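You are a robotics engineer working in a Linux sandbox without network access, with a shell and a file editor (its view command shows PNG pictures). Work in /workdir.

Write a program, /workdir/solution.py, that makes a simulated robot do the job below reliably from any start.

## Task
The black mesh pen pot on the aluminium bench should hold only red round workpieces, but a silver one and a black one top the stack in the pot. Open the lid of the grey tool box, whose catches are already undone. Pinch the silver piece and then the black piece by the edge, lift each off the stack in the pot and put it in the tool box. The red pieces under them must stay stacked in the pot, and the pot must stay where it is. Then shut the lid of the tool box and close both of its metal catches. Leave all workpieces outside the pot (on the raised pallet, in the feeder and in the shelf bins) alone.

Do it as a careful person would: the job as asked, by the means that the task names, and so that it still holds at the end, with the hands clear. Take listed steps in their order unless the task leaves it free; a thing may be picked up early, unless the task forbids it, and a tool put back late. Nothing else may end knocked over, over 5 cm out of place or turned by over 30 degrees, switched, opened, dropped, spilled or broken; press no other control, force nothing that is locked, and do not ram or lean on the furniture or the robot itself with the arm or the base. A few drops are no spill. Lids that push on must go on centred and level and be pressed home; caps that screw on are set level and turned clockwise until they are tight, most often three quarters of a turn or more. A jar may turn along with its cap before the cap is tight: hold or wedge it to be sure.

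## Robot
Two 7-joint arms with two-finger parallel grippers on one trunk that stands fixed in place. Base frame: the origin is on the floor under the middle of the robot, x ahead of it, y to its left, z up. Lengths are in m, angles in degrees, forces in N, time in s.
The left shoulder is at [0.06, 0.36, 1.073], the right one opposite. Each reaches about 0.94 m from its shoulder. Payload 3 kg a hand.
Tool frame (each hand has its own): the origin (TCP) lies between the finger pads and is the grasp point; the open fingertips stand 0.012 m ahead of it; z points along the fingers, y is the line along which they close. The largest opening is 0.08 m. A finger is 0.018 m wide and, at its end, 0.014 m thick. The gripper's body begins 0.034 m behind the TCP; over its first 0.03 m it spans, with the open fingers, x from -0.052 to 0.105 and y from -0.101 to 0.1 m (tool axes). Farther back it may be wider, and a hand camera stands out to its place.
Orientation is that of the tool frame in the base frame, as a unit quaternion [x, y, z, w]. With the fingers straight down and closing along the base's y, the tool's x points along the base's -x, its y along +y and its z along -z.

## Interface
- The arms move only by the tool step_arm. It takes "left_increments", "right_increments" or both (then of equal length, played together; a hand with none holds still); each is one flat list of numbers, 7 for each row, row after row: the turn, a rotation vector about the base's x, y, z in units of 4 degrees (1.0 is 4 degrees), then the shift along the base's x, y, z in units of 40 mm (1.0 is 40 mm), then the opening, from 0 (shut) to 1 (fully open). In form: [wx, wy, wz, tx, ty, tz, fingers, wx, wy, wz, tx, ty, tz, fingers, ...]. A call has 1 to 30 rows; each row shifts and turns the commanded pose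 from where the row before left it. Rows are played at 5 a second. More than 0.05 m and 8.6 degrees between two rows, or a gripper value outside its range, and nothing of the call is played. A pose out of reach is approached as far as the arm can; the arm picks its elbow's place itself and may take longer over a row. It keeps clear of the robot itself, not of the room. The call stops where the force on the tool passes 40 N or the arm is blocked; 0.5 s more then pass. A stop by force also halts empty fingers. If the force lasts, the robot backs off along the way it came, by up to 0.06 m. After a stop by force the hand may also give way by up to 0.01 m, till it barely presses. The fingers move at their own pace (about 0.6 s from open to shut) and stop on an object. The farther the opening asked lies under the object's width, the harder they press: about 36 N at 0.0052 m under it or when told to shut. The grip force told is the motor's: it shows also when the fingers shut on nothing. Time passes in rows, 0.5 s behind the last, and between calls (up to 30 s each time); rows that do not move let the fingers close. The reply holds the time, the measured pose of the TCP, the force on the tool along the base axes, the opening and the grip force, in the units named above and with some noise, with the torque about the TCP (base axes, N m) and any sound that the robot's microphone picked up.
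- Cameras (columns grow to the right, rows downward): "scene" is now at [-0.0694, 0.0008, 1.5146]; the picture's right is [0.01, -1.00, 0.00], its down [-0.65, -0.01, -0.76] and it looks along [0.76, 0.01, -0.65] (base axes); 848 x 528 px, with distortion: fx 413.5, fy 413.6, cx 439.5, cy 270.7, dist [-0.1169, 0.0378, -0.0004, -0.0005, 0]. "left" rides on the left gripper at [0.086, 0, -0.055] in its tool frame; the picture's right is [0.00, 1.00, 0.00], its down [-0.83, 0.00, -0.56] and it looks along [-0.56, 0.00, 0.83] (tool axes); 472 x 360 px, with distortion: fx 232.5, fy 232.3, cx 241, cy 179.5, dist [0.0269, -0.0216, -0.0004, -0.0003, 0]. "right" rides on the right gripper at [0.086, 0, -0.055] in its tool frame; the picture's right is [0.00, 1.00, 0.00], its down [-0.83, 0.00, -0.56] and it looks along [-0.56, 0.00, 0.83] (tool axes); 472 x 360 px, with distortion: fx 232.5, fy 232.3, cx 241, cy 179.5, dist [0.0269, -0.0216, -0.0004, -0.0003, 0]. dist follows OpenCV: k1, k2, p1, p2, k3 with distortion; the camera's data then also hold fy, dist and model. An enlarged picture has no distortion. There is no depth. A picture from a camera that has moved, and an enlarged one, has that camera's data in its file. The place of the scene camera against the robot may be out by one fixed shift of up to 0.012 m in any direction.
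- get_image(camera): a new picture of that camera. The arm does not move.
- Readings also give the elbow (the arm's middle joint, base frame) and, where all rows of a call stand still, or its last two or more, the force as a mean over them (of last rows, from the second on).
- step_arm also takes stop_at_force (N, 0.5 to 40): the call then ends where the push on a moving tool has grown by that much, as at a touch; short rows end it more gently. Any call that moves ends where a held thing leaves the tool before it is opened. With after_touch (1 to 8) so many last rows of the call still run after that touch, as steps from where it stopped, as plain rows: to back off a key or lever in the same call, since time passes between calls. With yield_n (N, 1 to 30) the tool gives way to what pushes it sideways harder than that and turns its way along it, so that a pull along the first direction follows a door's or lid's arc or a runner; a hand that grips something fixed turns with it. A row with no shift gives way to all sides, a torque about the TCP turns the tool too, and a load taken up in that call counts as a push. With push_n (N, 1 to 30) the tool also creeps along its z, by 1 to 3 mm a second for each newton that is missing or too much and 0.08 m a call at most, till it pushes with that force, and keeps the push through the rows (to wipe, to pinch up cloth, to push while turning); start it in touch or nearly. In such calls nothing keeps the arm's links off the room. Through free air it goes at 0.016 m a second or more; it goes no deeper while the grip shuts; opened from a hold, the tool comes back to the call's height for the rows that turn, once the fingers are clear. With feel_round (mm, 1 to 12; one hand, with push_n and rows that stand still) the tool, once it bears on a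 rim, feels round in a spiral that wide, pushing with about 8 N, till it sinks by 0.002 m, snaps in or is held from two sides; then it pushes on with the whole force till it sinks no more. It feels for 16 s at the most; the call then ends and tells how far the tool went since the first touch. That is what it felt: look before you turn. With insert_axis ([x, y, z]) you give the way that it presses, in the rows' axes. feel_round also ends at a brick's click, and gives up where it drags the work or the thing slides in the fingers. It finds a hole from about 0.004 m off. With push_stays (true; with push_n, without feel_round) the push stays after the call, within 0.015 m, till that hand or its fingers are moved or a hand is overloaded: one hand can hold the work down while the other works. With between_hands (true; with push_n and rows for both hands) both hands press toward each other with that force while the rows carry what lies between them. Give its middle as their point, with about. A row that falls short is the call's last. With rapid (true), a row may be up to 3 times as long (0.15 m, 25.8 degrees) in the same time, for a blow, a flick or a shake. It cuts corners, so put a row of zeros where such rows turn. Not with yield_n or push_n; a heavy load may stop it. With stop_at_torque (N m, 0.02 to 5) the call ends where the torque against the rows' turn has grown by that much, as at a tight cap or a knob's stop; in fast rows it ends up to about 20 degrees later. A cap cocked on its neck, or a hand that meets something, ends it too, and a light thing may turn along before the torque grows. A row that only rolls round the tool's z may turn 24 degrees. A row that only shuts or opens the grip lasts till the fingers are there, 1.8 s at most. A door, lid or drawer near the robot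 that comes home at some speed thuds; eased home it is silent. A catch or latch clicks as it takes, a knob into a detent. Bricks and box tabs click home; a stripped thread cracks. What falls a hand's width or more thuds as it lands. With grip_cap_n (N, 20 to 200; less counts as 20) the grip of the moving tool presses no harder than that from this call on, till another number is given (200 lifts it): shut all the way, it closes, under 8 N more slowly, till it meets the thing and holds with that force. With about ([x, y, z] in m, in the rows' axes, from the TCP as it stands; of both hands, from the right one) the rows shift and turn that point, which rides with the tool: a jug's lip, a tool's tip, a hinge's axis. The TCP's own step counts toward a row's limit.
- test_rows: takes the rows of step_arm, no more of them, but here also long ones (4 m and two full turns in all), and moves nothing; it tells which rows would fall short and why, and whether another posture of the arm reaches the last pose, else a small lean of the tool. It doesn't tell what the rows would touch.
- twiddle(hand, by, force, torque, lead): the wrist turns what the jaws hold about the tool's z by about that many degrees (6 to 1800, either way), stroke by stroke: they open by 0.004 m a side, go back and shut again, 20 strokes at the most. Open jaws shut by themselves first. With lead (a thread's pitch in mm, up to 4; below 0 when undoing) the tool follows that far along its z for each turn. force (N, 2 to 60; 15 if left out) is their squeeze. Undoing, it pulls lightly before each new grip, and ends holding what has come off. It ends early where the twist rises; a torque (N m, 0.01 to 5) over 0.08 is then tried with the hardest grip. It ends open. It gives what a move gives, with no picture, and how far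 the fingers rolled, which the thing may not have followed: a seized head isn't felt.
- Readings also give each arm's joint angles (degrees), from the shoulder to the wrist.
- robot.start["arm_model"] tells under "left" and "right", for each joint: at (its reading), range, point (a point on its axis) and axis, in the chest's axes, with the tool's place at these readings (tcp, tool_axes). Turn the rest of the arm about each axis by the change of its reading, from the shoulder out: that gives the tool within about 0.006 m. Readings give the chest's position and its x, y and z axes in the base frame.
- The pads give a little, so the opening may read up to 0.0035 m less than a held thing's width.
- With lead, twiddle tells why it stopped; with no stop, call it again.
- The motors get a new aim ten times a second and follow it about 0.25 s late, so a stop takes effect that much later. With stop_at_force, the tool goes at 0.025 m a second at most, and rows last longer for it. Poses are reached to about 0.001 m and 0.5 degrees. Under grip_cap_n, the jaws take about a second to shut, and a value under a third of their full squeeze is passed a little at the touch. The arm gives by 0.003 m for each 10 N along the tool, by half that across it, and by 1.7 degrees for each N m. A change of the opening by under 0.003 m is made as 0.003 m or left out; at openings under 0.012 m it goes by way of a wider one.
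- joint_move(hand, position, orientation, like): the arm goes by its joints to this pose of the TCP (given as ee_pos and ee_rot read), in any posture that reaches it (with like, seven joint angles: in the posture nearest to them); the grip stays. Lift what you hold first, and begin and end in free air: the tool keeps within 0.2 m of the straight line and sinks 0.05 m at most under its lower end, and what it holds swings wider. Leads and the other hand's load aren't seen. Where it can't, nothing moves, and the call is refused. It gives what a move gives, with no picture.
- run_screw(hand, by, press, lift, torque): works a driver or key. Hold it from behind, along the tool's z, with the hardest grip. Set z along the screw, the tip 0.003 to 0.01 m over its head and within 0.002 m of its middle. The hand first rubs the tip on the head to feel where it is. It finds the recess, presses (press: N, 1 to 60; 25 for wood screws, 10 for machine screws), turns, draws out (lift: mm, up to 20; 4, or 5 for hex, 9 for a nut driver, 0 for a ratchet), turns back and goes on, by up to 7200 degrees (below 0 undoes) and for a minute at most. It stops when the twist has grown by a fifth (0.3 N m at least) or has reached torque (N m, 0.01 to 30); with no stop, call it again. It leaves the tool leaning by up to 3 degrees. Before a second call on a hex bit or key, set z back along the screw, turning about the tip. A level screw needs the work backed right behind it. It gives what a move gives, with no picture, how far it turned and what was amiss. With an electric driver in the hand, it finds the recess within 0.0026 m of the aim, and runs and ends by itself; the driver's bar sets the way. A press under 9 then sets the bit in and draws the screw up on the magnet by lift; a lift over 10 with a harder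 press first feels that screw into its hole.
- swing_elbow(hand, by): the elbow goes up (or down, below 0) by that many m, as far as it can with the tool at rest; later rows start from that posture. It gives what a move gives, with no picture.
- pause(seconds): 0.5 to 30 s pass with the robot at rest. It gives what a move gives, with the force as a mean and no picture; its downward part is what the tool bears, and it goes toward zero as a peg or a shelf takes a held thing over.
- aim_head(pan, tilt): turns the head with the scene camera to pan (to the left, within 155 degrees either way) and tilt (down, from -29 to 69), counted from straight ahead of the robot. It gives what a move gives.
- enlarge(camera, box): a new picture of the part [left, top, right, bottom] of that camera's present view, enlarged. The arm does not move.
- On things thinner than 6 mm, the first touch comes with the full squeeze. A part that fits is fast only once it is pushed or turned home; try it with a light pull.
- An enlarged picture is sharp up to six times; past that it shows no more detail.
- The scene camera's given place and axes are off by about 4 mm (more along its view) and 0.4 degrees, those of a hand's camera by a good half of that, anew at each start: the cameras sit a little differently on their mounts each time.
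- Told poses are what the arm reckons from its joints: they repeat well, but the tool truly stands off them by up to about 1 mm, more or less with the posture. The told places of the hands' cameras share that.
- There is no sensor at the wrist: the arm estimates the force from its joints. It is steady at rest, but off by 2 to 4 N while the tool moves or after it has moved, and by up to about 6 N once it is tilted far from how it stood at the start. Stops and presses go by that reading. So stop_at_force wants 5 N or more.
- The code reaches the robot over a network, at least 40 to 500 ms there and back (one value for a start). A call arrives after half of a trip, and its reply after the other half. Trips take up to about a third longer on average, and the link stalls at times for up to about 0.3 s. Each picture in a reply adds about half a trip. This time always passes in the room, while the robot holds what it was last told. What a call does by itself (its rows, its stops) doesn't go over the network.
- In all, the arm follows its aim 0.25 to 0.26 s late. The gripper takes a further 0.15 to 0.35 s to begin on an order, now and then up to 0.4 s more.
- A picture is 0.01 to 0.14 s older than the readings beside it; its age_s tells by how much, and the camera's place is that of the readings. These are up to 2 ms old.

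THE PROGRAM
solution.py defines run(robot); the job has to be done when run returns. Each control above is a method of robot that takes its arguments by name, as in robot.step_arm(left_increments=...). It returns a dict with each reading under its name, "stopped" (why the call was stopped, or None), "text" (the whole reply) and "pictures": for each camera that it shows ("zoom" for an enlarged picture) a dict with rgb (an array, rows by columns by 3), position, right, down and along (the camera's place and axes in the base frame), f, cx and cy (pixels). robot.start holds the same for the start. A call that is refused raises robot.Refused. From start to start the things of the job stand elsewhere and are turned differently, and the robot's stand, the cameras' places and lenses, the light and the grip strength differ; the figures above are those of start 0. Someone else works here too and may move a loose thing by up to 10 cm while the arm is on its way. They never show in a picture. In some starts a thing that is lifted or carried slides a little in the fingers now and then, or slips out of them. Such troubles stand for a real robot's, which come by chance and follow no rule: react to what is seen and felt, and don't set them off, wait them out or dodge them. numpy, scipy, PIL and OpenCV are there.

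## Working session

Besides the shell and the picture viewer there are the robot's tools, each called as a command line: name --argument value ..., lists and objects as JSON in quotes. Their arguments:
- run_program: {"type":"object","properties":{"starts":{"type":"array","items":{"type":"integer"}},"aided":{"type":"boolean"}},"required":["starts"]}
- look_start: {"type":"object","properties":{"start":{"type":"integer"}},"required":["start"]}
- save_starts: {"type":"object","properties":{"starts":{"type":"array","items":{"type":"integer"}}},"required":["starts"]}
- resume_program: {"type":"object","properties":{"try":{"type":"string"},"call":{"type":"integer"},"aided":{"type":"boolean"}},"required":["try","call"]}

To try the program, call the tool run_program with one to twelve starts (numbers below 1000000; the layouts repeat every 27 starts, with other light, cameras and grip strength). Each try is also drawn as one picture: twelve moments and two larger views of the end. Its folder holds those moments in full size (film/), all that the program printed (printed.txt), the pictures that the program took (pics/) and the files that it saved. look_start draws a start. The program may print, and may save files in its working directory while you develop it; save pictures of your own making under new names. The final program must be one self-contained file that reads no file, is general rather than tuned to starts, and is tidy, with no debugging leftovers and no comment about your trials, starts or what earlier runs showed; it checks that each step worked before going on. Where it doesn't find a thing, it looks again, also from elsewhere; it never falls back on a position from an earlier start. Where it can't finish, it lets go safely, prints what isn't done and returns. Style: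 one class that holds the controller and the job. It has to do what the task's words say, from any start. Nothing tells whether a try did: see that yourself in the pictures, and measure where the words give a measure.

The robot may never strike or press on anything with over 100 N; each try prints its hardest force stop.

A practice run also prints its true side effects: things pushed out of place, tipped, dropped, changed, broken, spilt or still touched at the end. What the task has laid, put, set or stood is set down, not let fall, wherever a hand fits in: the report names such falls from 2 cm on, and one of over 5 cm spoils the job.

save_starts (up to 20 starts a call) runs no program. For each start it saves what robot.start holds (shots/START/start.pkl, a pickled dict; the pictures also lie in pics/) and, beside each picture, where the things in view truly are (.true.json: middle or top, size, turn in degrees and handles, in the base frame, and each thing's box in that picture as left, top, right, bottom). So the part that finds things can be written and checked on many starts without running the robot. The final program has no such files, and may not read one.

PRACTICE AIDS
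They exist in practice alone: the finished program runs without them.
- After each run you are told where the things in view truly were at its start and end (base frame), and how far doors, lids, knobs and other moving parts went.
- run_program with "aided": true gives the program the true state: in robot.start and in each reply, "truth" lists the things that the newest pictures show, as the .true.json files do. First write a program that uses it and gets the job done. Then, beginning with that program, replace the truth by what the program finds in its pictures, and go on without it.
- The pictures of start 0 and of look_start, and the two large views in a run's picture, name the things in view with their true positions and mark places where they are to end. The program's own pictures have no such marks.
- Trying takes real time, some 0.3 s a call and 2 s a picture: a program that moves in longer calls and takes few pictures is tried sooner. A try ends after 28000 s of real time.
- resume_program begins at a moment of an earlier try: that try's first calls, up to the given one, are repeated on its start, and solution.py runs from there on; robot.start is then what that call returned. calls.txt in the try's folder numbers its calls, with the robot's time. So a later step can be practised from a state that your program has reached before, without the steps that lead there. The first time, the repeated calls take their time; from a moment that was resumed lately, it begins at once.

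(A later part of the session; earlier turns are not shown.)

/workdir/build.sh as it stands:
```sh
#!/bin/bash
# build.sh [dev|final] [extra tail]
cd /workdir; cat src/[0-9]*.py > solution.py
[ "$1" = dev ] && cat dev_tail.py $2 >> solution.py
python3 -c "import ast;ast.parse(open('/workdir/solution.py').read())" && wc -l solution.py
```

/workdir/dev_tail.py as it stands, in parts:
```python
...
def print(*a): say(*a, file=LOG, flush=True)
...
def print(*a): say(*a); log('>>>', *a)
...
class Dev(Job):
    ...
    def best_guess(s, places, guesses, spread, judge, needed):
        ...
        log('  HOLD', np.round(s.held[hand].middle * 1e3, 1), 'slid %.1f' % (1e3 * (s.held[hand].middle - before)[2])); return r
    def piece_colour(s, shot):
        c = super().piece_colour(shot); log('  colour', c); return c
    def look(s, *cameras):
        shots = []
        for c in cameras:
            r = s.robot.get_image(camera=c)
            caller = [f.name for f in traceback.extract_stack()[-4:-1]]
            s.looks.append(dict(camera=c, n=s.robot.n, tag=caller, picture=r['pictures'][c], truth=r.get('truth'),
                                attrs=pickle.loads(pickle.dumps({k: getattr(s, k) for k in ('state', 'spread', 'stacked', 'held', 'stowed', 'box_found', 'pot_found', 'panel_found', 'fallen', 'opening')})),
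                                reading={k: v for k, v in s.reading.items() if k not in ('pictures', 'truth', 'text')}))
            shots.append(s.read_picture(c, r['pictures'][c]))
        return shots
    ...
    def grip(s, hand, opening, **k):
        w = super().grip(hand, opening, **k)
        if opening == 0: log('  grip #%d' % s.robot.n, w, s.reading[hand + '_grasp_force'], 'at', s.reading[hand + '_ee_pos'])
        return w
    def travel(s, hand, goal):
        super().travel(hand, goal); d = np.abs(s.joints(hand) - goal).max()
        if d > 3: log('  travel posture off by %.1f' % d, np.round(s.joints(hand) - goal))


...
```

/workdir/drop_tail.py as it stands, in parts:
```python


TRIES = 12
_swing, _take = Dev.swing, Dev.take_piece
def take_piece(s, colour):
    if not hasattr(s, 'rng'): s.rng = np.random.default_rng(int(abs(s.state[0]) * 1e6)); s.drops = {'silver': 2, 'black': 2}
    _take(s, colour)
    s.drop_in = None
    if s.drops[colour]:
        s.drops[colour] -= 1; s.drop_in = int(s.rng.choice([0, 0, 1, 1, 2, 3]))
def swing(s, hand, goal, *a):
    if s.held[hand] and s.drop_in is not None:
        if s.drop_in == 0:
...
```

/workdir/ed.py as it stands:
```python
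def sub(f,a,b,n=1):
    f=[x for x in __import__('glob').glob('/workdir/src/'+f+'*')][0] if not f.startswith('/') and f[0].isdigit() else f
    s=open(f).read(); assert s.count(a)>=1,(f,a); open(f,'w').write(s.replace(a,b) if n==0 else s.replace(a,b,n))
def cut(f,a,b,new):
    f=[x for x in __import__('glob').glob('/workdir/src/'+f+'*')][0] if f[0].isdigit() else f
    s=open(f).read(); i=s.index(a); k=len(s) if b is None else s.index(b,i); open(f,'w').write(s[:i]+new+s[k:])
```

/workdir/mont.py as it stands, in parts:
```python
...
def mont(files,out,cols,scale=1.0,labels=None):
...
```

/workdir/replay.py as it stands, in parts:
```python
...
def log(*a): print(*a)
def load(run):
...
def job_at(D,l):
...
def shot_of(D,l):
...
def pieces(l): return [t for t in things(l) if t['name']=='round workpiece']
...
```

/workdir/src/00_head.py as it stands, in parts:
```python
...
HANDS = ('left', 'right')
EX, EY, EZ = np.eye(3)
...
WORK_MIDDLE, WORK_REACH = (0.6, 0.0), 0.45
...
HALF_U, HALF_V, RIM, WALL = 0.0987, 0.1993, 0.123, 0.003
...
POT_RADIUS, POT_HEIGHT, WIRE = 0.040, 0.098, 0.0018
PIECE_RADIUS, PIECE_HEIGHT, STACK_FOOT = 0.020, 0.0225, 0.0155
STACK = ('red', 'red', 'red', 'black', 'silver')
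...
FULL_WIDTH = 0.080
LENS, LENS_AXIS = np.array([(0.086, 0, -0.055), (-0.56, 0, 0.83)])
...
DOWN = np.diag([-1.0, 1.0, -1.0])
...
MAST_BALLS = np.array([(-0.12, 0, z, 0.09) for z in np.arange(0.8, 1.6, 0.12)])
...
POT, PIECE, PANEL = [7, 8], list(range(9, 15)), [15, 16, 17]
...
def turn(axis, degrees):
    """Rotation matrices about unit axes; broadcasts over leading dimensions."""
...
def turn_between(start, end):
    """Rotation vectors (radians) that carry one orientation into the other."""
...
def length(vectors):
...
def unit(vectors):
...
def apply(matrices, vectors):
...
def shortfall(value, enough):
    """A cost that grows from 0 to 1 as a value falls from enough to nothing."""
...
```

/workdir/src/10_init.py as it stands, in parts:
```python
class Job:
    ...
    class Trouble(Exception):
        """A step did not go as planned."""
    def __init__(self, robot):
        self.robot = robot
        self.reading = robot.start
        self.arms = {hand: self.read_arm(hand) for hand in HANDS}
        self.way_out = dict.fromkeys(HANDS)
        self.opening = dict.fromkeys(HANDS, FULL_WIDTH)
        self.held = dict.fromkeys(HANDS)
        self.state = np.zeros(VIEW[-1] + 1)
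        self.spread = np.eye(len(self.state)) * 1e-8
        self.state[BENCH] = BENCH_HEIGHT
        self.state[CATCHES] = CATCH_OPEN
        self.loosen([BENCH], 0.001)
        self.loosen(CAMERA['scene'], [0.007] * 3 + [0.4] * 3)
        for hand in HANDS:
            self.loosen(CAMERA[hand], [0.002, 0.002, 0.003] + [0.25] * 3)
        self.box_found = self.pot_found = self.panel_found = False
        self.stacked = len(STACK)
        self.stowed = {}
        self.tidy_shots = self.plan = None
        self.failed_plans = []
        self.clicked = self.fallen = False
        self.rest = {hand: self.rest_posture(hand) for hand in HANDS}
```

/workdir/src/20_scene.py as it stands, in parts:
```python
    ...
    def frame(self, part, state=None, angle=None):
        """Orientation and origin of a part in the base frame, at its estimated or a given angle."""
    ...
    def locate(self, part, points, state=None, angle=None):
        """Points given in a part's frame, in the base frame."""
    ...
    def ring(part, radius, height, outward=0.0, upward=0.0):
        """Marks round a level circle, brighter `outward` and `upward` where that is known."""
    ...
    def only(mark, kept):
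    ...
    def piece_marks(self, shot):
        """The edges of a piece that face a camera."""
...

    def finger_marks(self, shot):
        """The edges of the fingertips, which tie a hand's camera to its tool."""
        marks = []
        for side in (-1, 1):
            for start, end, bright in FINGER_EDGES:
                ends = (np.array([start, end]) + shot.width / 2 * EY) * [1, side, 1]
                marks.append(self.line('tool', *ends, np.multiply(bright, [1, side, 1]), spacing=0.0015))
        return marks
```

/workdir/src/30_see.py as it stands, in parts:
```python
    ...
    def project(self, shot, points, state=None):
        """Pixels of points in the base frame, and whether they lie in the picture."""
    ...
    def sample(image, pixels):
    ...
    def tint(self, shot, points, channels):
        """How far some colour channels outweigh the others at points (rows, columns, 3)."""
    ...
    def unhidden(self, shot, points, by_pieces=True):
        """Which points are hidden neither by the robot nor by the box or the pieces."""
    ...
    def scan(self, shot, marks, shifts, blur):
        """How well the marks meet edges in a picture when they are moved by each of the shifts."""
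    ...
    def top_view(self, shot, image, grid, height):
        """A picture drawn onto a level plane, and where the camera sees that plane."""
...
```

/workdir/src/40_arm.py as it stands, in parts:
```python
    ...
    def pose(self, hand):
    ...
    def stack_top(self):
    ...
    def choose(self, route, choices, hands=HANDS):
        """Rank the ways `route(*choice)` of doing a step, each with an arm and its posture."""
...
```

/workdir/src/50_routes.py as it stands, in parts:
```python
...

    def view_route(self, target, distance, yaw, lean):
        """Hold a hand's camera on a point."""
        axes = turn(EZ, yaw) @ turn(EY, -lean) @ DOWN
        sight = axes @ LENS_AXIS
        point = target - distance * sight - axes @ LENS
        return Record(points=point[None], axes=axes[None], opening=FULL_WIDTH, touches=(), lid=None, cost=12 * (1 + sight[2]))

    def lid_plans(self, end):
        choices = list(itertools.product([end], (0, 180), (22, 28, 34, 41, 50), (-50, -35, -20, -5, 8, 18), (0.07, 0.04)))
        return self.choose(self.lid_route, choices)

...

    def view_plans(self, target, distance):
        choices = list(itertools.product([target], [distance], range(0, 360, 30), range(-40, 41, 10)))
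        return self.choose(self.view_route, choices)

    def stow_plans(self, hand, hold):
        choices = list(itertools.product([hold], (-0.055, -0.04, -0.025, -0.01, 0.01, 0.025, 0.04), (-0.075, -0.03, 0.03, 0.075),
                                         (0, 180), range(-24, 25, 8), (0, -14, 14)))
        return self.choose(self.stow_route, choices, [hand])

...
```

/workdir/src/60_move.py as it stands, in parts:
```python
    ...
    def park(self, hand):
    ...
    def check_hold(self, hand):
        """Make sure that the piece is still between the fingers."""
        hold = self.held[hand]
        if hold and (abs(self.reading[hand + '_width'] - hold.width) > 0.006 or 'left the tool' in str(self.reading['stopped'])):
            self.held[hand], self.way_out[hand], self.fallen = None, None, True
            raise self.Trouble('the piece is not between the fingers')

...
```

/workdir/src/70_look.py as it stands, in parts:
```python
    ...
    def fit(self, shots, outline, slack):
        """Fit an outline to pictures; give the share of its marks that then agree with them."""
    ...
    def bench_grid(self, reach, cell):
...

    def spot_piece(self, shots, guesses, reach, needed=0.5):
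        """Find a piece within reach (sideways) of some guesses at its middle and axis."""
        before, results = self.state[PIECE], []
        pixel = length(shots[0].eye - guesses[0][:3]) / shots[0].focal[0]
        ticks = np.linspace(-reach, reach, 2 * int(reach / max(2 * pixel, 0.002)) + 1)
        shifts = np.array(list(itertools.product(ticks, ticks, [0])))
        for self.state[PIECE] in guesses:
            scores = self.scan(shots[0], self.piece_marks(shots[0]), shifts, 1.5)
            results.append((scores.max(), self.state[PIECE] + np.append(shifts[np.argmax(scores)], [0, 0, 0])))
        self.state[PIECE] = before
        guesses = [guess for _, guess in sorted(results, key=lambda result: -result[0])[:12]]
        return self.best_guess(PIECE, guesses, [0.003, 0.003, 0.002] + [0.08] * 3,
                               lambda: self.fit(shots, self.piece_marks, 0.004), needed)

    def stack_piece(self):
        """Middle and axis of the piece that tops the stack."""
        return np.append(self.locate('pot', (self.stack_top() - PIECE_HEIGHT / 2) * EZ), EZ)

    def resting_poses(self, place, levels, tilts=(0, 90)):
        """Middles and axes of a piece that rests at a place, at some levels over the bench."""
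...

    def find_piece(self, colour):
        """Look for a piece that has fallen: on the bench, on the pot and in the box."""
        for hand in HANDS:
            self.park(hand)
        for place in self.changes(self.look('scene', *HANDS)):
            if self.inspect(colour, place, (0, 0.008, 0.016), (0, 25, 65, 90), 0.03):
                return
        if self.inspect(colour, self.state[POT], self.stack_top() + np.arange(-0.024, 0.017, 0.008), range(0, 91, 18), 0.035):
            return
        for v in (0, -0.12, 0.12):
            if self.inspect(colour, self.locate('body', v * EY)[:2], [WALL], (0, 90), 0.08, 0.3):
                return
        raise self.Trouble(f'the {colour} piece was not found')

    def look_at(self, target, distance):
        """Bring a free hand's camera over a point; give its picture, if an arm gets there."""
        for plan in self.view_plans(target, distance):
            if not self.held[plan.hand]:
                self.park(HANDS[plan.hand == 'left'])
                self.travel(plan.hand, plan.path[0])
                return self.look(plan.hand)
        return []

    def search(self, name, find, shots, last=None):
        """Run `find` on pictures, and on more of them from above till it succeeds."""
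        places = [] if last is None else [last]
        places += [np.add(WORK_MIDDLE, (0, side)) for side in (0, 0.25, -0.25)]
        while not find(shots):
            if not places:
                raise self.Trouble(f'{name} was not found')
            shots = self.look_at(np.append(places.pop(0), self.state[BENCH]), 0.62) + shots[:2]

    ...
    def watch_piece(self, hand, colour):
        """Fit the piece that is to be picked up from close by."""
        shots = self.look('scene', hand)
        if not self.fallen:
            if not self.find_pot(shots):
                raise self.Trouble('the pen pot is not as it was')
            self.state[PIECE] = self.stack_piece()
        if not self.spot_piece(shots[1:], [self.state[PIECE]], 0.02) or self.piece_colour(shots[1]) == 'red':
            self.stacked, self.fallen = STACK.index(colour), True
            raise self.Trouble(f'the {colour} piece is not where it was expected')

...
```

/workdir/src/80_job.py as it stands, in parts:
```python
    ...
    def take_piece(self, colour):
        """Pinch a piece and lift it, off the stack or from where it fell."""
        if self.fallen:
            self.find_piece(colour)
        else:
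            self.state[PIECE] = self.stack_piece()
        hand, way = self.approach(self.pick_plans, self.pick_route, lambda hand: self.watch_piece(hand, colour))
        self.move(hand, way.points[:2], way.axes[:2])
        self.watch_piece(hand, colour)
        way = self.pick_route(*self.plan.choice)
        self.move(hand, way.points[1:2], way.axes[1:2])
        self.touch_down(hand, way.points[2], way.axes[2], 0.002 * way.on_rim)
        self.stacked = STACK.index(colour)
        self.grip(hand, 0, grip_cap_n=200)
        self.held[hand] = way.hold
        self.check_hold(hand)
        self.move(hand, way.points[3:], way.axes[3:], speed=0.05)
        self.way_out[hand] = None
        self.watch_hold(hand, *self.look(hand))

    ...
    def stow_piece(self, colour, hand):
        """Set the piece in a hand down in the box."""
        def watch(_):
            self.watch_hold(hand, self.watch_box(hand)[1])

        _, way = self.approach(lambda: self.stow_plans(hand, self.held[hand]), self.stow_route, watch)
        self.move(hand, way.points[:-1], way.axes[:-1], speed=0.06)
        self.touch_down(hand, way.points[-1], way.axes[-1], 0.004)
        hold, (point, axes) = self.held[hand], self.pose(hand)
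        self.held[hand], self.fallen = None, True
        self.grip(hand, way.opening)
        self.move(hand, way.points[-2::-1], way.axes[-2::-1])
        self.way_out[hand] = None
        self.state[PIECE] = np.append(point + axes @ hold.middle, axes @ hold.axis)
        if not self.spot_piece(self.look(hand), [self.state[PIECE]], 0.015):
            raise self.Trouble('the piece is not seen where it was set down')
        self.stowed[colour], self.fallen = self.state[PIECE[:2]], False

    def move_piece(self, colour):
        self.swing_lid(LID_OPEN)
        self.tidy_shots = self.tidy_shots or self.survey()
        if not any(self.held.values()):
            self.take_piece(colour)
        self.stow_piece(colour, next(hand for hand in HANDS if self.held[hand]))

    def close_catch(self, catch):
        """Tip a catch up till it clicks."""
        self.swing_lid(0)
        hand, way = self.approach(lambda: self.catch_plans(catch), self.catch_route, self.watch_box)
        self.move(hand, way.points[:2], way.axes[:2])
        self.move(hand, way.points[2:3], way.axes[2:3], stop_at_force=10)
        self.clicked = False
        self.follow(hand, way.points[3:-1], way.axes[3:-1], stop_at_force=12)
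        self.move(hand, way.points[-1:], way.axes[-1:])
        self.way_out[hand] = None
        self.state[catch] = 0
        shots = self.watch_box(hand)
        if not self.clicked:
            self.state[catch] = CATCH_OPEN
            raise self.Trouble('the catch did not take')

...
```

View /workdir/v/a.png

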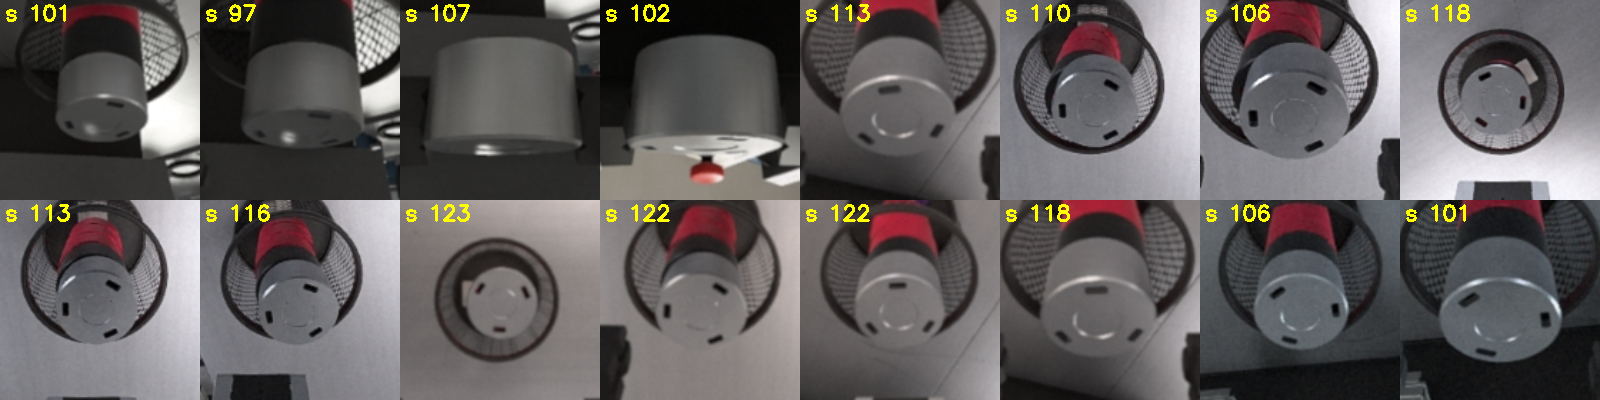

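```bash
cd /workdir; export OMP_NUM_THREADS=1; python3 - <<'EOF'
from ed import *
sub('20',"    def finger_marks",'''    def plain_marks(self, shot):
        """Rings on the faces of a piece, along which a camera should see no edge."""
        axes, middle = self.frame('piece')
        eye = (shot.eye - middle) @ axes
        marks = [self.ring('piece', radius, np.copysign(PIECE_HEIGHT / 2, eye[2])) for radius in (0.005, 0.012)]
        for height in (-0.005, 0, 0.005):
            band = self.ring('piece', PIECE_RADIUS, height)
            marks.append(self.only(band, unit(eye - band.points)[:, None] @ unit(band.points * [1, 1, 0])[..., None] > 0.3))
        return marks

    def finger_marks''')
sub('20',"unit(eye - band.points)[:, None] @ unit(band.points * [1, 1, 0])[..., None] > 0.3","(unit(eye - band.points) * band.points).sum(-1) > 0.3 * PIECE_RADIUS")
cut('70',"    def spot_piece","    def stack_piece",'''    def spot_piece(self, shots, guesses, reach, needed=0.35):
        """Find a piece within reach (sideways) of some guesses at its middle and axis."""
        def roughness(shifts):
            return np.mean([self.scan(shot, self.plain_marks(shot), shifts, 1.0) for shot in shots], axis=0)

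        def judge():
            lean = abs(unit(self.state[PIECE[3:]])[2])
            return self.fit(shots, self.piece_marks, 0.004) - roughness(np.zeros((1, 3)))[0] - 0.05 * (0.01 < lean < 0.99)

        before, results = self.state[PIECE], []
        pixel = length(shots[0].eye - guesses[0][:3]) / shots[0].focal[0]
        ticks = np.linspace(-reach, reach, 2 * int(reach / max(2.5 * pixel, 0.002)) + 1)
        shifts = np.array(list(itertools.product(ticks, ticks, [0])))
        for self.state[PIECE] in guesses:
            scores = np.mean([self.scan(shot, self.piece_marks(shot), shifts, 1.5) for shot in shots], axis=0)
            best = np.argsort(-scores)[:len(scores) // 10 + 1]
            scores = scores[best] - roughness(shifts[best])
            results.append((scores.max(), self.state[PIECE] + np.append(shifts[best[np.argmax(scores)]], [0, 0, 0])))
        self.state[PIECE] = before
        guesses = [guess for _, guess in sorted(results, key=lambda result: -result[0])[:10]]
        return self.best_guess(PIECE, guesses, [0.003, 0.003, 0.002] + [0.06] * 3, judge, needed)

''')
cut('70',"    def piece_colour","    def search(",'''    def piece_looks(self, shot, colour):
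        """Whether the piece in question may be of a colour, by the part of it that faces a camera."""
        middle = self.frame('piece')[1]
        sight = unit(shot.eye - middle)
        spokes = apply(turn(sight, np.arange(0, 360, 15)), unit(np.cross(sight, shot.axes[0])))
        points = middle + np.array([0.004, 0.008, 0.012])[:, None, None] * spokes
        if np.median(self.tint(shot, points, [0])) > 0.12:
            return colour == 'red'
        level = np.percentile(self.sample(shot.rgb, self.project(shot, points)[0]).mean(-1), 85)
        return {'silver': level > 78, 'black': level < 125}.get(colour, False)

    def changes(self, shots):
        """Places on the bench that look different from before a piece fell, the clearest first."""
        grid = self.bench_grid(WORK_REACH + 0.1, 0.004)
        points = grid[::2, ::2].reshape(-1, 3) + 0.015 * EZ
        pot = np.c_[self.locate('pot', np.outer((0.02, 0.05, 0.08, 0.11), EZ)), np.full(4, POT_RADIUS + 0.008)]
        total = views = np.zeros(len(points))
        for pair in zip(shots, self.tidy_shots):
            (now, inside), (before, was_inside) = (self.top_view(shot, shot.shade, grid[..., :2], 0.015) for shot in pair)
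            before += cv2.GaussianBlur(now - before, (0, 0), 10)
            around = np.ones((3, 3))
            change = np.maximum(np.maximum(now - cv2.dilate(before, around), cv2.erode(before, around) - now), 0)
            seen = (inside & was_inside)[::2, ::2].ravel()
            blockers = Record(eye=pair[0].eye, robot=np.vstack([pair[0].robot, pair[1].robot, pot]))
            for part in np.array_split(np.flatnonzero(seen), 10):
                seen[part] = self.unhidden(blockers, points[part])
            total = total + seen * cv2.GaussianBlur(np.minimum(change, 0.25), (0, 0), 3)[::2, ::2].ravel()
            views = views + seen
        axes, origin = self.frame('body')
        outside = (np.abs((points - origin) @ axes)[:, :2] > [HALF_U + 0.008, HALF_V + 0.008]).any(1)
        ahead = np.min([length((points - arm.points[0])[:, :2]) for arm in self.arms.values()], axis=0) > 0.2
        scores, places = total / (views + 0.5) * outside * ahead, []
        while scores.max() > 0.02 and len(places) < 3:
            places.append(points[np.argmax(scores), :2])
            log('   change', np.round(places[-1], 3), np.round(scores.max(), 3))
            scores[length(points[:, :2] - places[-1]) < 0.06] = 0
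        return places

    def inspect(self, colour, place, reach, levels, tilts):
        """Look for a piece round a place from above, and then from another side."""
        guesses = self.resting_poses(place, levels, tilts)
        shots = self.look_at(guesses.mean(0)[:3], 0.16 + 1.5 * reach)
        if not (shots and self.spot_piece(shots, guesses, reach)):
            return False
        shots += self.look_at(self.state[PIECE[:3]], 0.2, shots[0].eye)
        guesses[:, :2] = self.state[PIECE[:2]]
        return self.spot_piece(shots[::-1], guesses, 0.02, 0.45) and self.piece_looks(shots[-1], colour)

    def find_piece(self, colour):
        """Look for a piece that has fallen: on the pot, where the bench has changed and in the box."""
        for hand in HANDS:
            self.park(hand)
        slants = range(0, 91, 18)
        spots = [(place, 0.04, (0, 0.008, 0.016), slants) for place in self.changes(self.look('scene', *HANDS))]
        on_pot = (self.state[POT], 0.035, self.stack_top() + np.arange(-0.024, 0.017, 0.008), slants)
        in_box = [(self.locate('body', v * EY)[:2], 0.08, [WALL], (0, 90)) for v in (-0.11, 0, 0.11)]
        spots += sorted([on_pot] + in_box, key=lambda spot: length(spot[0] - self.fell_at[:2]))
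        if not any(self.inspect(colour, *spot) for spot in spots):
            raise self.Trouble(f'the {colour} piece was not found')

    def look_at(self, target, distance, away_from=(0, 0, 0)):
        """Bring a free hand's camera over a point, well away from a place; give its picture, if an arm gets there."""
        for plan in self.view_plans(target, distance, np.array(away_from))[:1]:
            self.park(HANDS[plan.hand == 'left'])
            self.travel(plan.hand, plan.path[0])
            return self.look(plan.hand)
        return []

''')
sub('70',"self.piece_colour(shots[1]) == 'red'","self.piece_looks(shots[1], 'red')")
sub('70',"if not self.fallen:","if self.fell_at is None:")
sub('70',"self.stacked, self.fallen = STACK.index(colour), True","self.stacked, self.fell_at = STACK.index(colour), self.state[PIECE[:3]]")
sub('10',"self.tidy_shots = self.plan = None","self.tidy_shots = self.plan = self.fell_at = None")
sub('10',"self.clicked = self.fallen = False","self.clicked = False")
sub('60',"self.held[hand], self.way_out[hand], self.fallen = None, None, True","self.held[hand], self.way_out[hand], self.fell_at = None, None, self.pose(hand)[0]")
sub('80',"        if self.fallen:\n","        if self.fell_at is not None:\n")
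sub('80',"self.held[hand], self.fallen = None, True","self.held[hand], self.fell_at = None, point")
sub('80',"self.stowed[colour], self.fallen = self.state[PIECE[:2]], False","self.stowed[colour], self.fell_at = self.state[PIECE[:2]], None")
cut('50',"    def view_route","    def lid_plans",'''    def view_route(self, target, distance, away_from, yaw, lean):
        """Hold a hand's camera on a point, at a slant and with nothing in between."""
        axes = turn(EZ, yaw) @ turn(EY, -lean) @ DOWN
        sight = axes @ LENS_AXIS
        eye = target - distance * sight
        cost = ((np.degrees(np.arccos(min(-sight[2], 1))) - 22) / 15) ** 2 + 8 * shortfall(length(unit(away_from - target) + sight), 0.9)
        if self.box_found and not self.unhidden(Record(eye=eye, robot=MAST_BALLS), target[None], False)[0]:
            cost = np.inf
        return Record(points=(eye - axes @ LENS)[None], axes=axes[None], opening=FULL_WIDTH, touches=(), lid=None, cost=cost)

''')
cut('50',"    def view_plans","    def stow_plans",'''    def view_plans(self, target, distance, away_from):
        choices = list(itertools.product([target], [distance], [away_from], range(0, 360, 20), range(-40, 21, 10)))
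        return self.choose(self.view_route, choices, [hand for hand in HANDS if not self.held[hand]])

''')
sub('70',"""            self.travel(plan.hand, plan.path[0])
""","""            self.travel(plan.hand, plan.path[0])
            if self.opening[plan.hand] < FULL_WIDTH:
                self.grip(plan.hand, FULL_WIDTH)
""")
sub('dev_tail.py',"'fallen'","'fell_at'")
cut('dev_tail.py',"    def piece_colour","    def look(",'''    def piece_looks(s, shot, colour):
        c = super().piece_looks(shot, colour)
        if c == (colour == 'red'): log('  looks', colour, c)
        return c
    def inspect(s, colour, place, *a):
        log(' inspect', np.round(place, 3), a[0]); return super().inspect(colour, place, *a)
''')
EOF
cat > t1.py <<'EOF'
from replay import *
for run in sys.argv[1:]:
    D=load(run); L=D['looks']; tidy=None; print(run)
    for l in L: l['attrs'].pop('fallen',0)
    for i,l in enumerate(L):
        if l['camera']!='scene': continue
        if l['tag'][-2:]==['move_piece','survey']: tidy=[shot_of(D,x) for x in L[i:i+3]]
        if l['tag'][-1]=='find_piece':
            j=job_at(D,l); j.tidy_shots=tidy; t=time.time(); print('#',l['n'],[t['centre'] for t in pieces(l) if t['centre'][2]<0.82]); j.changes([shot_of(D,x) for x in L[i:i+3]])
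    print(time.time()-t)
EOF
python3 t1.py 017_start6 017_start5 | head -40
```

```text
017_start6
# 52 [[0.553, 0.134, 0.791]]
   change [0.53  0.122] 0.121
   change [0.786 0.01 ] 0.064
   change [0.554 0.178] 0.035
# 87 [[0.527, 0.004, 0.795]]
   change [0.786 0.002] 0.074
   change [ 0.954 -0.014] 0.033
   change [0.586 0.178] 0.024
# 93 [[0.527, 0.004, 0.795]]
   change [0.786 0.01 ] 0.074
   change [ 0.954 -0.014] 0.04
   change [0.586 0.178] 0.023
# 99 [[0.527, 0.004, 0.795]]
   change [0.786 0.002] 0.079
   change [ 0.954 -0.014] 0.051
   change [0.586 0.178] 0.025
# 105 [[0.527, 0.004, 0.795]]
   change [0.786 0.01 ] 0.079
   change [ 0.954 -0.014] 0.051
   change [0.578 0.178] 0.025
# 111 [[0.527, 0.004, 0.795]]
   change [0.786 0.01 ] 0.074
   change [ 0.954 -0.022] 0.035
   change [0.586 0.178] 0.024
# 117 [[0.527, 0.004, 0.795]]
   change [0.786 0.01 ] 0.078
   change [ 0.954 -0.014] 0.025
   change [0.586 0.178] 0.024
# 123 [[0.527, 0.004, 0.795]]
   change [0.786 0.002] 0.073
   change [ 0.954 -0.014] 0.027
   change [0.61  0.202] 0.024
# 129 [[0.527, 0.004, 0.795]]
   change [0.786 0.01 ] 0.079
   change [ 0.954 -0.022] 0.032
   change [0.586 0.186] 0.025
# 135 [[0.527, 0.004, 0.795]]
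   change [0.786 0.01 ] 0.075
   change [ 0.954 -0.014] 0.032
```

```bash
cd /workdir; export OMP_NUM_THREADS=1; cat > t2.py <<'EOF'
from replay import *
D=load('017_start6'); L=D['looks']
for l in L: l['attrs'].pop('fallen',0)
a=[i for i,l in enumerate(L) if l['tag'][-2:]==['move_piece','survey']][0]; b=[i for i,l in enumerate(L) if l['tag'][-1]=='find_piece'][0]
j=job_at(D,L[b]); grid=j.bench_grid(0.55,0.004); ims=[[],[],[]]
for k in range(3):
    pair=[shot_of(D,L[b+k]),shot_of(D,L[a+k])]
    (now,ins),(bef,_)=(j.top_view(s,s.shade,grid[...,:2],0.015) for s in pair)
    bef+=cv2.GaussianBlur(now-bef,(0,0),10); ar=np.ones((3,3)); ch=np.maximum(np.maximum(now-cv2.dilate(bef,ar),cv2.erode(bef,ar)-now),0)
    f=lambda x:cv2.cvtColor(np.uint8(np.clip(x*ins,0,255))[::-1,::-1].copy(),8)
    ims[k]=[f(np.exp(now)-25),f(np.exp(bef)-25),f(ch*800)]
    print(pair[0].eye-pair[1].eye, np.degrees(length(turn_between(pair[0].axes,pair[1].axes))))
mont(sum(ims,[]),'v/a.png',3,1.2)
EOF
python3 t2.py
```

```text
[ 0.     -0.0001  0.    ] 0.0028647474174300757
[ 2.e-04  1.e-04 -2.e-04] 0.3379175651717917
[ 0.0002  0.0002 -0.0003] 0.02537099603339266
```

View /workdir/v/a.png

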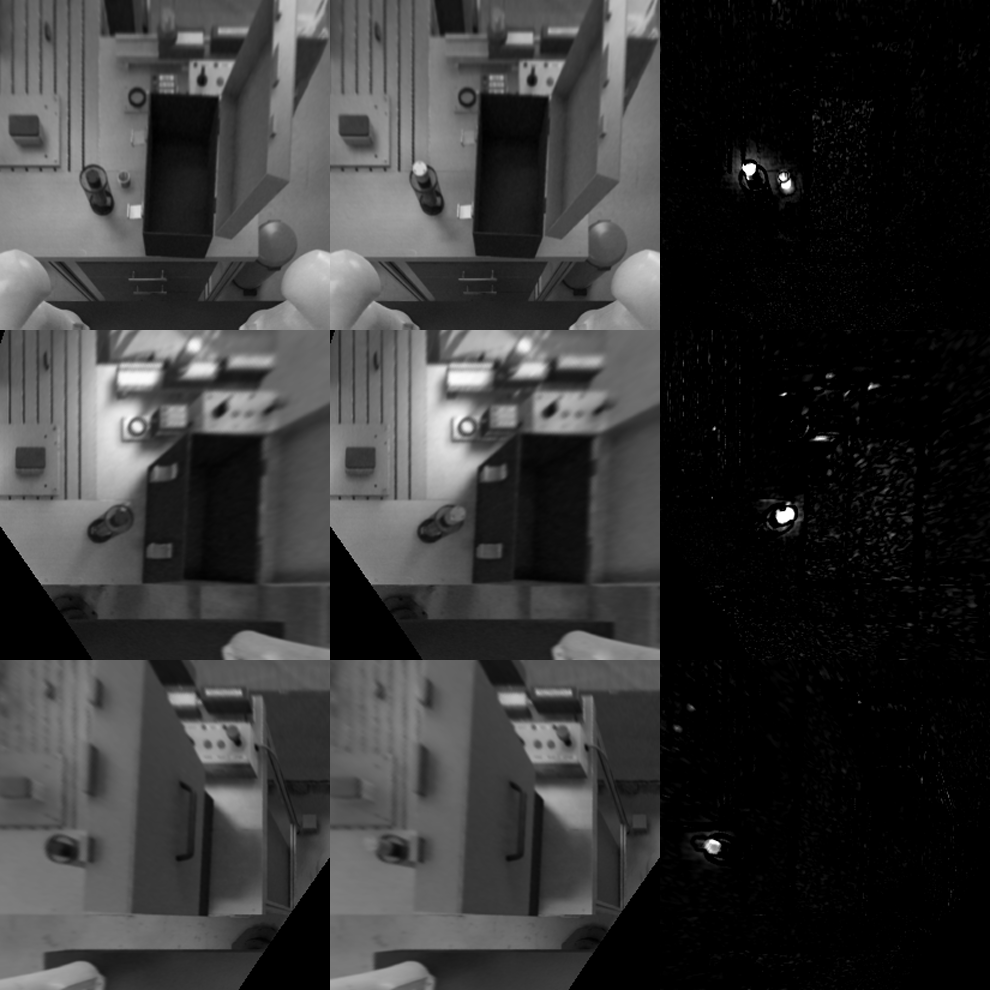

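```bash
cd /workdir; export OMP_NUM_THREADS=1; python3 - <<'EOF'
from ed import *
sub('70',"around = np.ones((3, 3))","around = np.ones((5, 5))")
EOF
python3 t1.py 017_start6 017_start5 017_start12 | tr '\n' ' ' | sed 's/  */ /g; s/change//g' | cut -c1-2200; sed -i 's/^TRIES = 12/TRIES = 7/' drop_tail.py; ./build.sh dev drop_tail.py
```

```text
017_start6 # 52 [[0.553, 0.134, 0.791]]  [0.53 0.122] 0.118  [0.786 0.01 ] 0.045  [0.554 0.178] 0.03 # 87 [[0.527, 0.004, 0.795]]  [0.786 0.002] 0.059 # 93 [[0.527, 0.004, 0.795]]  [0.786 0.01 ] 0.057  [ 0.954 -0.014] 0.025 # 99 [[0.527, 0.004, 0.795]]  [0.786 0.002] 0.065  [ 0.954 -0.014] 0.039 # 105 [[0.527, 0.004, 0.795]]  [0.786 0.01 ] 0.064  [ 0.954 -0.014] 0.039 # 111 [[0.527, 0.004, 0.795]]  [0.786 0.01 ] 0.058  [ 0.954 -0.022] 0.023 # 117 [[0.527, 0.004, 0.795]]  [0.786 0.01 ] 0.064 # 123 [[0.527, 0.004, 0.795]]  [0.786 0.002] 0.058 # 129 [[0.527, 0.004, 0.795]]  [0.786 0.002] 0.065  [ 0.954 -0.022] 0.021 # 135 [[0.527, 0.004, 0.795]]  [0.786 0.002] 0.06 # 141 [[0.527, 0.004, 0.795]]  [0.786 0.002] 0.055 1.217637062072754 017_start5 # 49 []  [ 1.066 -0.342] 0.032  [ 1.146 -0.382] 0.03 # 65 []  [ 0.986 -0.078] 0.039  [ 1.146 -0.382] 0.028  [ 1.074 -0.35 ] 0.027 # 111 []  [1.018 0.346] 0.067  [ 1.066 -0.342] 0.036  [1.082 0.354] 0.031 # 162 []  [1.018 0.346] 0.065  [1.09 0.37] 0.045  [1.146 0.394] 0.03 # 200 []  [1.026 0.354] 0.066  [0.834 0.018] 0.034  [1.09 0.362] 0.034 # 237 []  [1.026 0.354] 0.067  [1.098 0.37 ] 0.043  [0.834 0.018] 0.033 # 280 []  [1.018 0.346] 0.066  [1.09 0.362] 0.037  [0.834 0.018] 0.034 # 303 []  [1.018 0.346] 0.066  [0.834 0.018] 0.035  [1.082 0.354] 0.031 # 351 []  [1.026 0.354] 0.067  [1.098 0.37 ] 0.039  [ 1.074 -0.35 ] 0.031 # 387 []  [1.018 0.346] 0.067  [1.09 0.362] 0.038  [ 1.074 -0.35 ] 0.035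 # 442 []  [1.026 0.362] 0.064  [1.09 0.378] 0.05  [1.146 0.402] 0.039 1.2112247943878174 017_start12 # 63 [[0.598, -0.061, 0.795]] # 95 [[0.598, -0.061, 0.795]] # 122 [[0.598, -0.061, 0.795]]  [ 0.786 -0.006] 0.055 # 150 [[0.598, -0.061, 0.795]]  [0.786 0.002] 0.051 # 163 [[0.598, -0.061, 0.795]]  [ 0.786 -0.006] 0.051 # 183 [[0.598, -0.061, 0.795]]  [ 1.146 -0.406] 0.022 # 196 [[0.598, -0.061, 0.795]]  [ 0.786 -0.006] 0.061 # 209 [[0.598, -0.061, 0.795]]  [ 0.786 -0.006] 0.05 # 231 [[0.598, -0.061, 0.795]] # 263 [[0.598, -0.061, 0.795]]  [1.146 0.546] 0.021 # 285 [[0.598, -0.061, 0.795]] 1.1969597339630127 
1493 solution.py
```

run_program --starts '[5,6,7]' --aided true

```text
start 5: the program ran to its end; ended at 662 s after 300 calls; force stops 0; side effects: stock silver was dropped, not set down; picture: runs/018_start5/film.png
truly, at the start (base frame, m): tool box lid middle [0.498, -0.134, 0.946], turned to -0.0 degrees (shut 0.0, open 105.0); round workpiece middle [0.53, 0.21, 0.897], turned -90.0 degrees; tool box middle [0.498, -0.136, 0.841], turned 89.0 degrees; round workpiece middle [0.53, 0.21, 0.874], turned -90.0 degrees; tool box left catch middle [0.383, -0.262, 0.861], turned to 100.0 degrees (shut 0.0, open 100.0); tool box right catch middle [0.607, -0.266, 0.861], turned to 100.0 degrees (shut 0.0, open 100.0); round workpiece middle [0.53, 0.21, 0.852], turned -90.0 degrees; round workpiece middle [0.53, 0.21, 0.829], turned -90.0 degrees; pen pot middle [0.53, 0.21, 0.829], turned -90.0 degrees; round workpiece middle [0.53, 0.21, 0.807], turned -90.0 degrees
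truly, at the end (base frame, m): tool box lid middle [0.501, 0.038, 0.994], turned to 105.0 degrees (shut 0.0, open 105.0); round workpiece middle [0.509, 0.145, 0.791], turned -94.0 degrees; tool box middle [0.499, -0.136, 0.841], turned 89.0 degrees; round workpiece middle [0.53, 0.21, 0.874], turned -90.0 degrees; tool box left catch middle [0.385, -0.262, 0.861], turned to 100.0 degrees (shut 0.0, open 100.0); tool box right catch middle [0.609, -0.266, 0.861], turned to 100.0 degrees (shut 0.0, open 100.0); round workpiece middle [0.53, 0.21, 0.852], turned -90.0 degrees
truly, parts that move: tool box lid turns from 0 (shut) to 105 (open) degrees: -0 at the start, -0 to 105 on the way, 105 at the end; tool box left catch turns from 0 (shut) to 100 (open) degrees: 100 at the start, 100 to 100 on the way, 100 at the end; tool box right catch turns from 0 (shut) to 100 (open) degrees: 100 at the start, 100 to 100 on the way, 100 at the end; emergency stop button slides from 0 (shut) to 6 (open) mm: 0 at the start, 0 to 0 on the way, 0 at the end; TEST key slides from 0 (shut) to 2 (open) mm: -0 at the start, -0 to -0 on the way, -0 at the end; FEED key slides from 0 (shut) to 2 (open) mm: -0 at the start, -0 to -0 on the way, -0 at the end; main switch turns from 0 (shut) to 90 (open) degrees: 0 at the start, 0 to 0 on the way, 0 at the end; top bench drawer unit drawer slides from 0 (shut) to 455 (open) mm: 0 at the start, 0 to 0 on the way, 0 at the end
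While trying to put the silver piece in the box: the piece is not between the fingers.
While trying to put the silver piece in the box: the piece is not between the fingers.
While trying to put the silver piece in the box: the silver piece was not found.
While trying to put the silver piece in the box: the silver piece was not found.
While trying to put the silver piece in the box: the silver piece was not found.
While trying to put the silver piece in the box: the silver piece was not found.
While trying to put the silver piece in the box: the silver piece was not found.
Not done: put the silver piece in the box; put the black piece in the box; shut the lid; close the left catch; close the right catch.

start 6: the program ran to its end; ended at 380 s after 181 calls; force stops 0; side effects: none; picture: runs/018_start6/film.png
truly, at the start (base frame, m): tool box lid middle [0.5, -0.043, 0.946], turned to -0.0 degrees (shut 0.0, open 105.0); round workpiece middle [0.48, 0.21, 0.897], turned -90.0 degrees; tool box middle [0.5, -0.041, 0.841], turned -93.0 degrees; round workpiece middle [0.48, 0.21, 0.874], turned -90.0 degrees; tool box left catch middle [0.619, 0.081, 0.861], turned to 100.0 degrees (shut 0.0, open 100.0); tool box right catch middle [0.395, 0.093, 0.861], turned to 100.0 degrees (shut 0.0, open 100.0); round workpiece middle [0.48, 0.21, 0.852], turned -90.0 degrees
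truly, at the end (base frame, m): tool box lid middle [0.489, -0.215, 0.994], turned to 105.0 degrees (shut 0.0, open 105.0); round workpiece middle [0.525, -0.088, 0.795], turned -84.0 degrees; tool box middle [0.498, -0.041, 0.841], turned -93.0 degrees; round workpiece middle [0.491, 0.127, 0.791], turned -97.0 degrees; tool box left catch middle [0.616, 0.081, 0.861], turned to 100.0 degrees (shut 0.0, open 100.0); tool box right catch middle [0.392, 0.092, 0.861], turned to 100.0 degrees (shut 0.0, open 100.0); round workpiece middle [0.48, 0.21, 0.852], turned -90.0 degrees
truly, parts that move: tool box lid turns from 0 (shut) to 105 (open) degrees: -0 at the start, -0 to 105 on the way, 105 at the end; tool box left catch turns from 0 (shut) to 100 (open) degrees: 100 at the start, 100 to 100 on the way, 100 at the end; tool box right catch turns from 0 (shut) to 100 (open) degrees: 100 at the start, 100 to 100 on the way, 100 at the end; main switch turns from 0 (shut) to 90 (open) degrees: 0 at the start, 0 to 0 on the way, 0 at the end; FEED key slides from 0 (shut) to 2 (open) mm: -0 at the start, -0 to -0 on the way, -0 at the end; emergency stop button slides from 0 (shut) to 6 (open) mm: 0 at the start, 0 to 0 on the way, 0 at the end; TEST key slides from 0 (shut) to 2 (open) mm: -0 at the start, -0 to -0 on the way, -0 at the end; top bench drawer unit drawer slides from 0 (shut) to 455 (open) mm: 0 at the start, 0 to 0 on the way, 0 at the end
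While trying to put the black piece in the box: the piece is not between the fingers.
While trying to put the black piece in the box: no arm can do this here.
While trying to put the black piece in the box: no arm can do this here.
While trying to put the black piece in the box: no arm can do this here.
While trying to put the black piece in the box: no arm can do this here.
While trying to put the black piece in the box: no arm can do this here.
While trying to put the black piece in the box: no arm can do this here.
Not done: put the black piece in the box; shut the lid; close the left catch; close the right catch.

start 7: the program ran to its end; ended at 589 s after 334 calls; force stops 0; side effects: none; picture: runs/018_start7/film.png
truly, at the start (base frame, m): tool box lid middle [0.468, 0.018, 0.946], turned to -0.0 degrees (shut 0.0, open 105.0); round workpiece middle [0.48, 0.26, 0.897], turned -90.0 degrees; tool box middle [0.468, 0.02, 0.841], turned -97.0 degrees; round workpiece middle [0.48, 0.26, 0.874], turned -90.0 degrees; tool box left catch middle [0.595, 0.134, 0.861], turned to 100.0 degrees (shut 0.0, open 100.0); tool box right catch middle [0.372, 0.16, 0.861], turned to 100.0 degrees (shut 0.0, open 100.0); round workpiece middle [0.48, 0.26, 0.852], turned -90.0 degrees
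truly, at the end (base frame, m): tool box lid middle [0.448, -0.151, 0.994], turned to 105.0 degrees (shut 0.0, open 105.0); round workpiece middle [0.495, -0.021, 0.795], turned -97.0 degrees; tool box middle [0.469, 0.021, 0.841], turned -97.0 degrees; round workpiece middle [0.432, 0.059, 0.795], turned -108.0 degrees; tool box left catch middle [0.596, 0.135, 0.861], turned to 100.0 degrees (shut 0.0, open 100.0); tool box right catch middle [0.374, 0.162, 0.861], turned to 100.0 degrees (shut 0.0, open 100.0); round workpiece middle [0.48, 0.26, 0.852], turned -90.0 degrees
truly, parts that move: tool box lid turns from 0 (shut) to 105 (open) degrees: -0 at the start, -0 to 105 on the way, 105 at the end; tool box left catch turns from 0 (shut) to 100 (open) degrees: 100 at the start, 100 to 100 on the way, 100 at the end; tool box right catch turns from 0 (shut) to 100 (open) degrees: 100 at the start, 100 to 100 on the way, 100 at the end; emergency stop button slides from 0 (shut) to 6 (open) mm: 0 at the start, 0 to 0 on the way, 0 at the end; main switch turns from 0 (shut) to 90 (open) degrees: 0 at the start, 0 to 0 on the way, 0 at the end; FEED key slides from 0 (shut) to 2 (open) mm: -0 at the start, -0 to -0 on the way, -0 at the end; TEST key slides from 0 (shut) to 2 (open) mm: -0 at the start, -0 to -0 on the way, -0 at the end; top bench drawer unit drawer slides from 0 (shut) to 455 (open) mm: 0 at the start, 0 to 0 on the way, 0 at the end
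While trying to put the black piece in the box: the piece is not between the fingers.
While trying to put the black piece in the box: no arm can do this here.
While trying to put the black piece in the box: no arm can do this here.
While trying to put the black piece in the box: no arm can do this here.
While trying to put the black piece in the box: no arm can do this here.
While trying to put the black piece in the box: no arm can do this here.
While trying to put the black piece in the box: the piece is not between the fingers.
Not done: put the black piece in the box; shut the lid; close the left catch; close the right catch.
```

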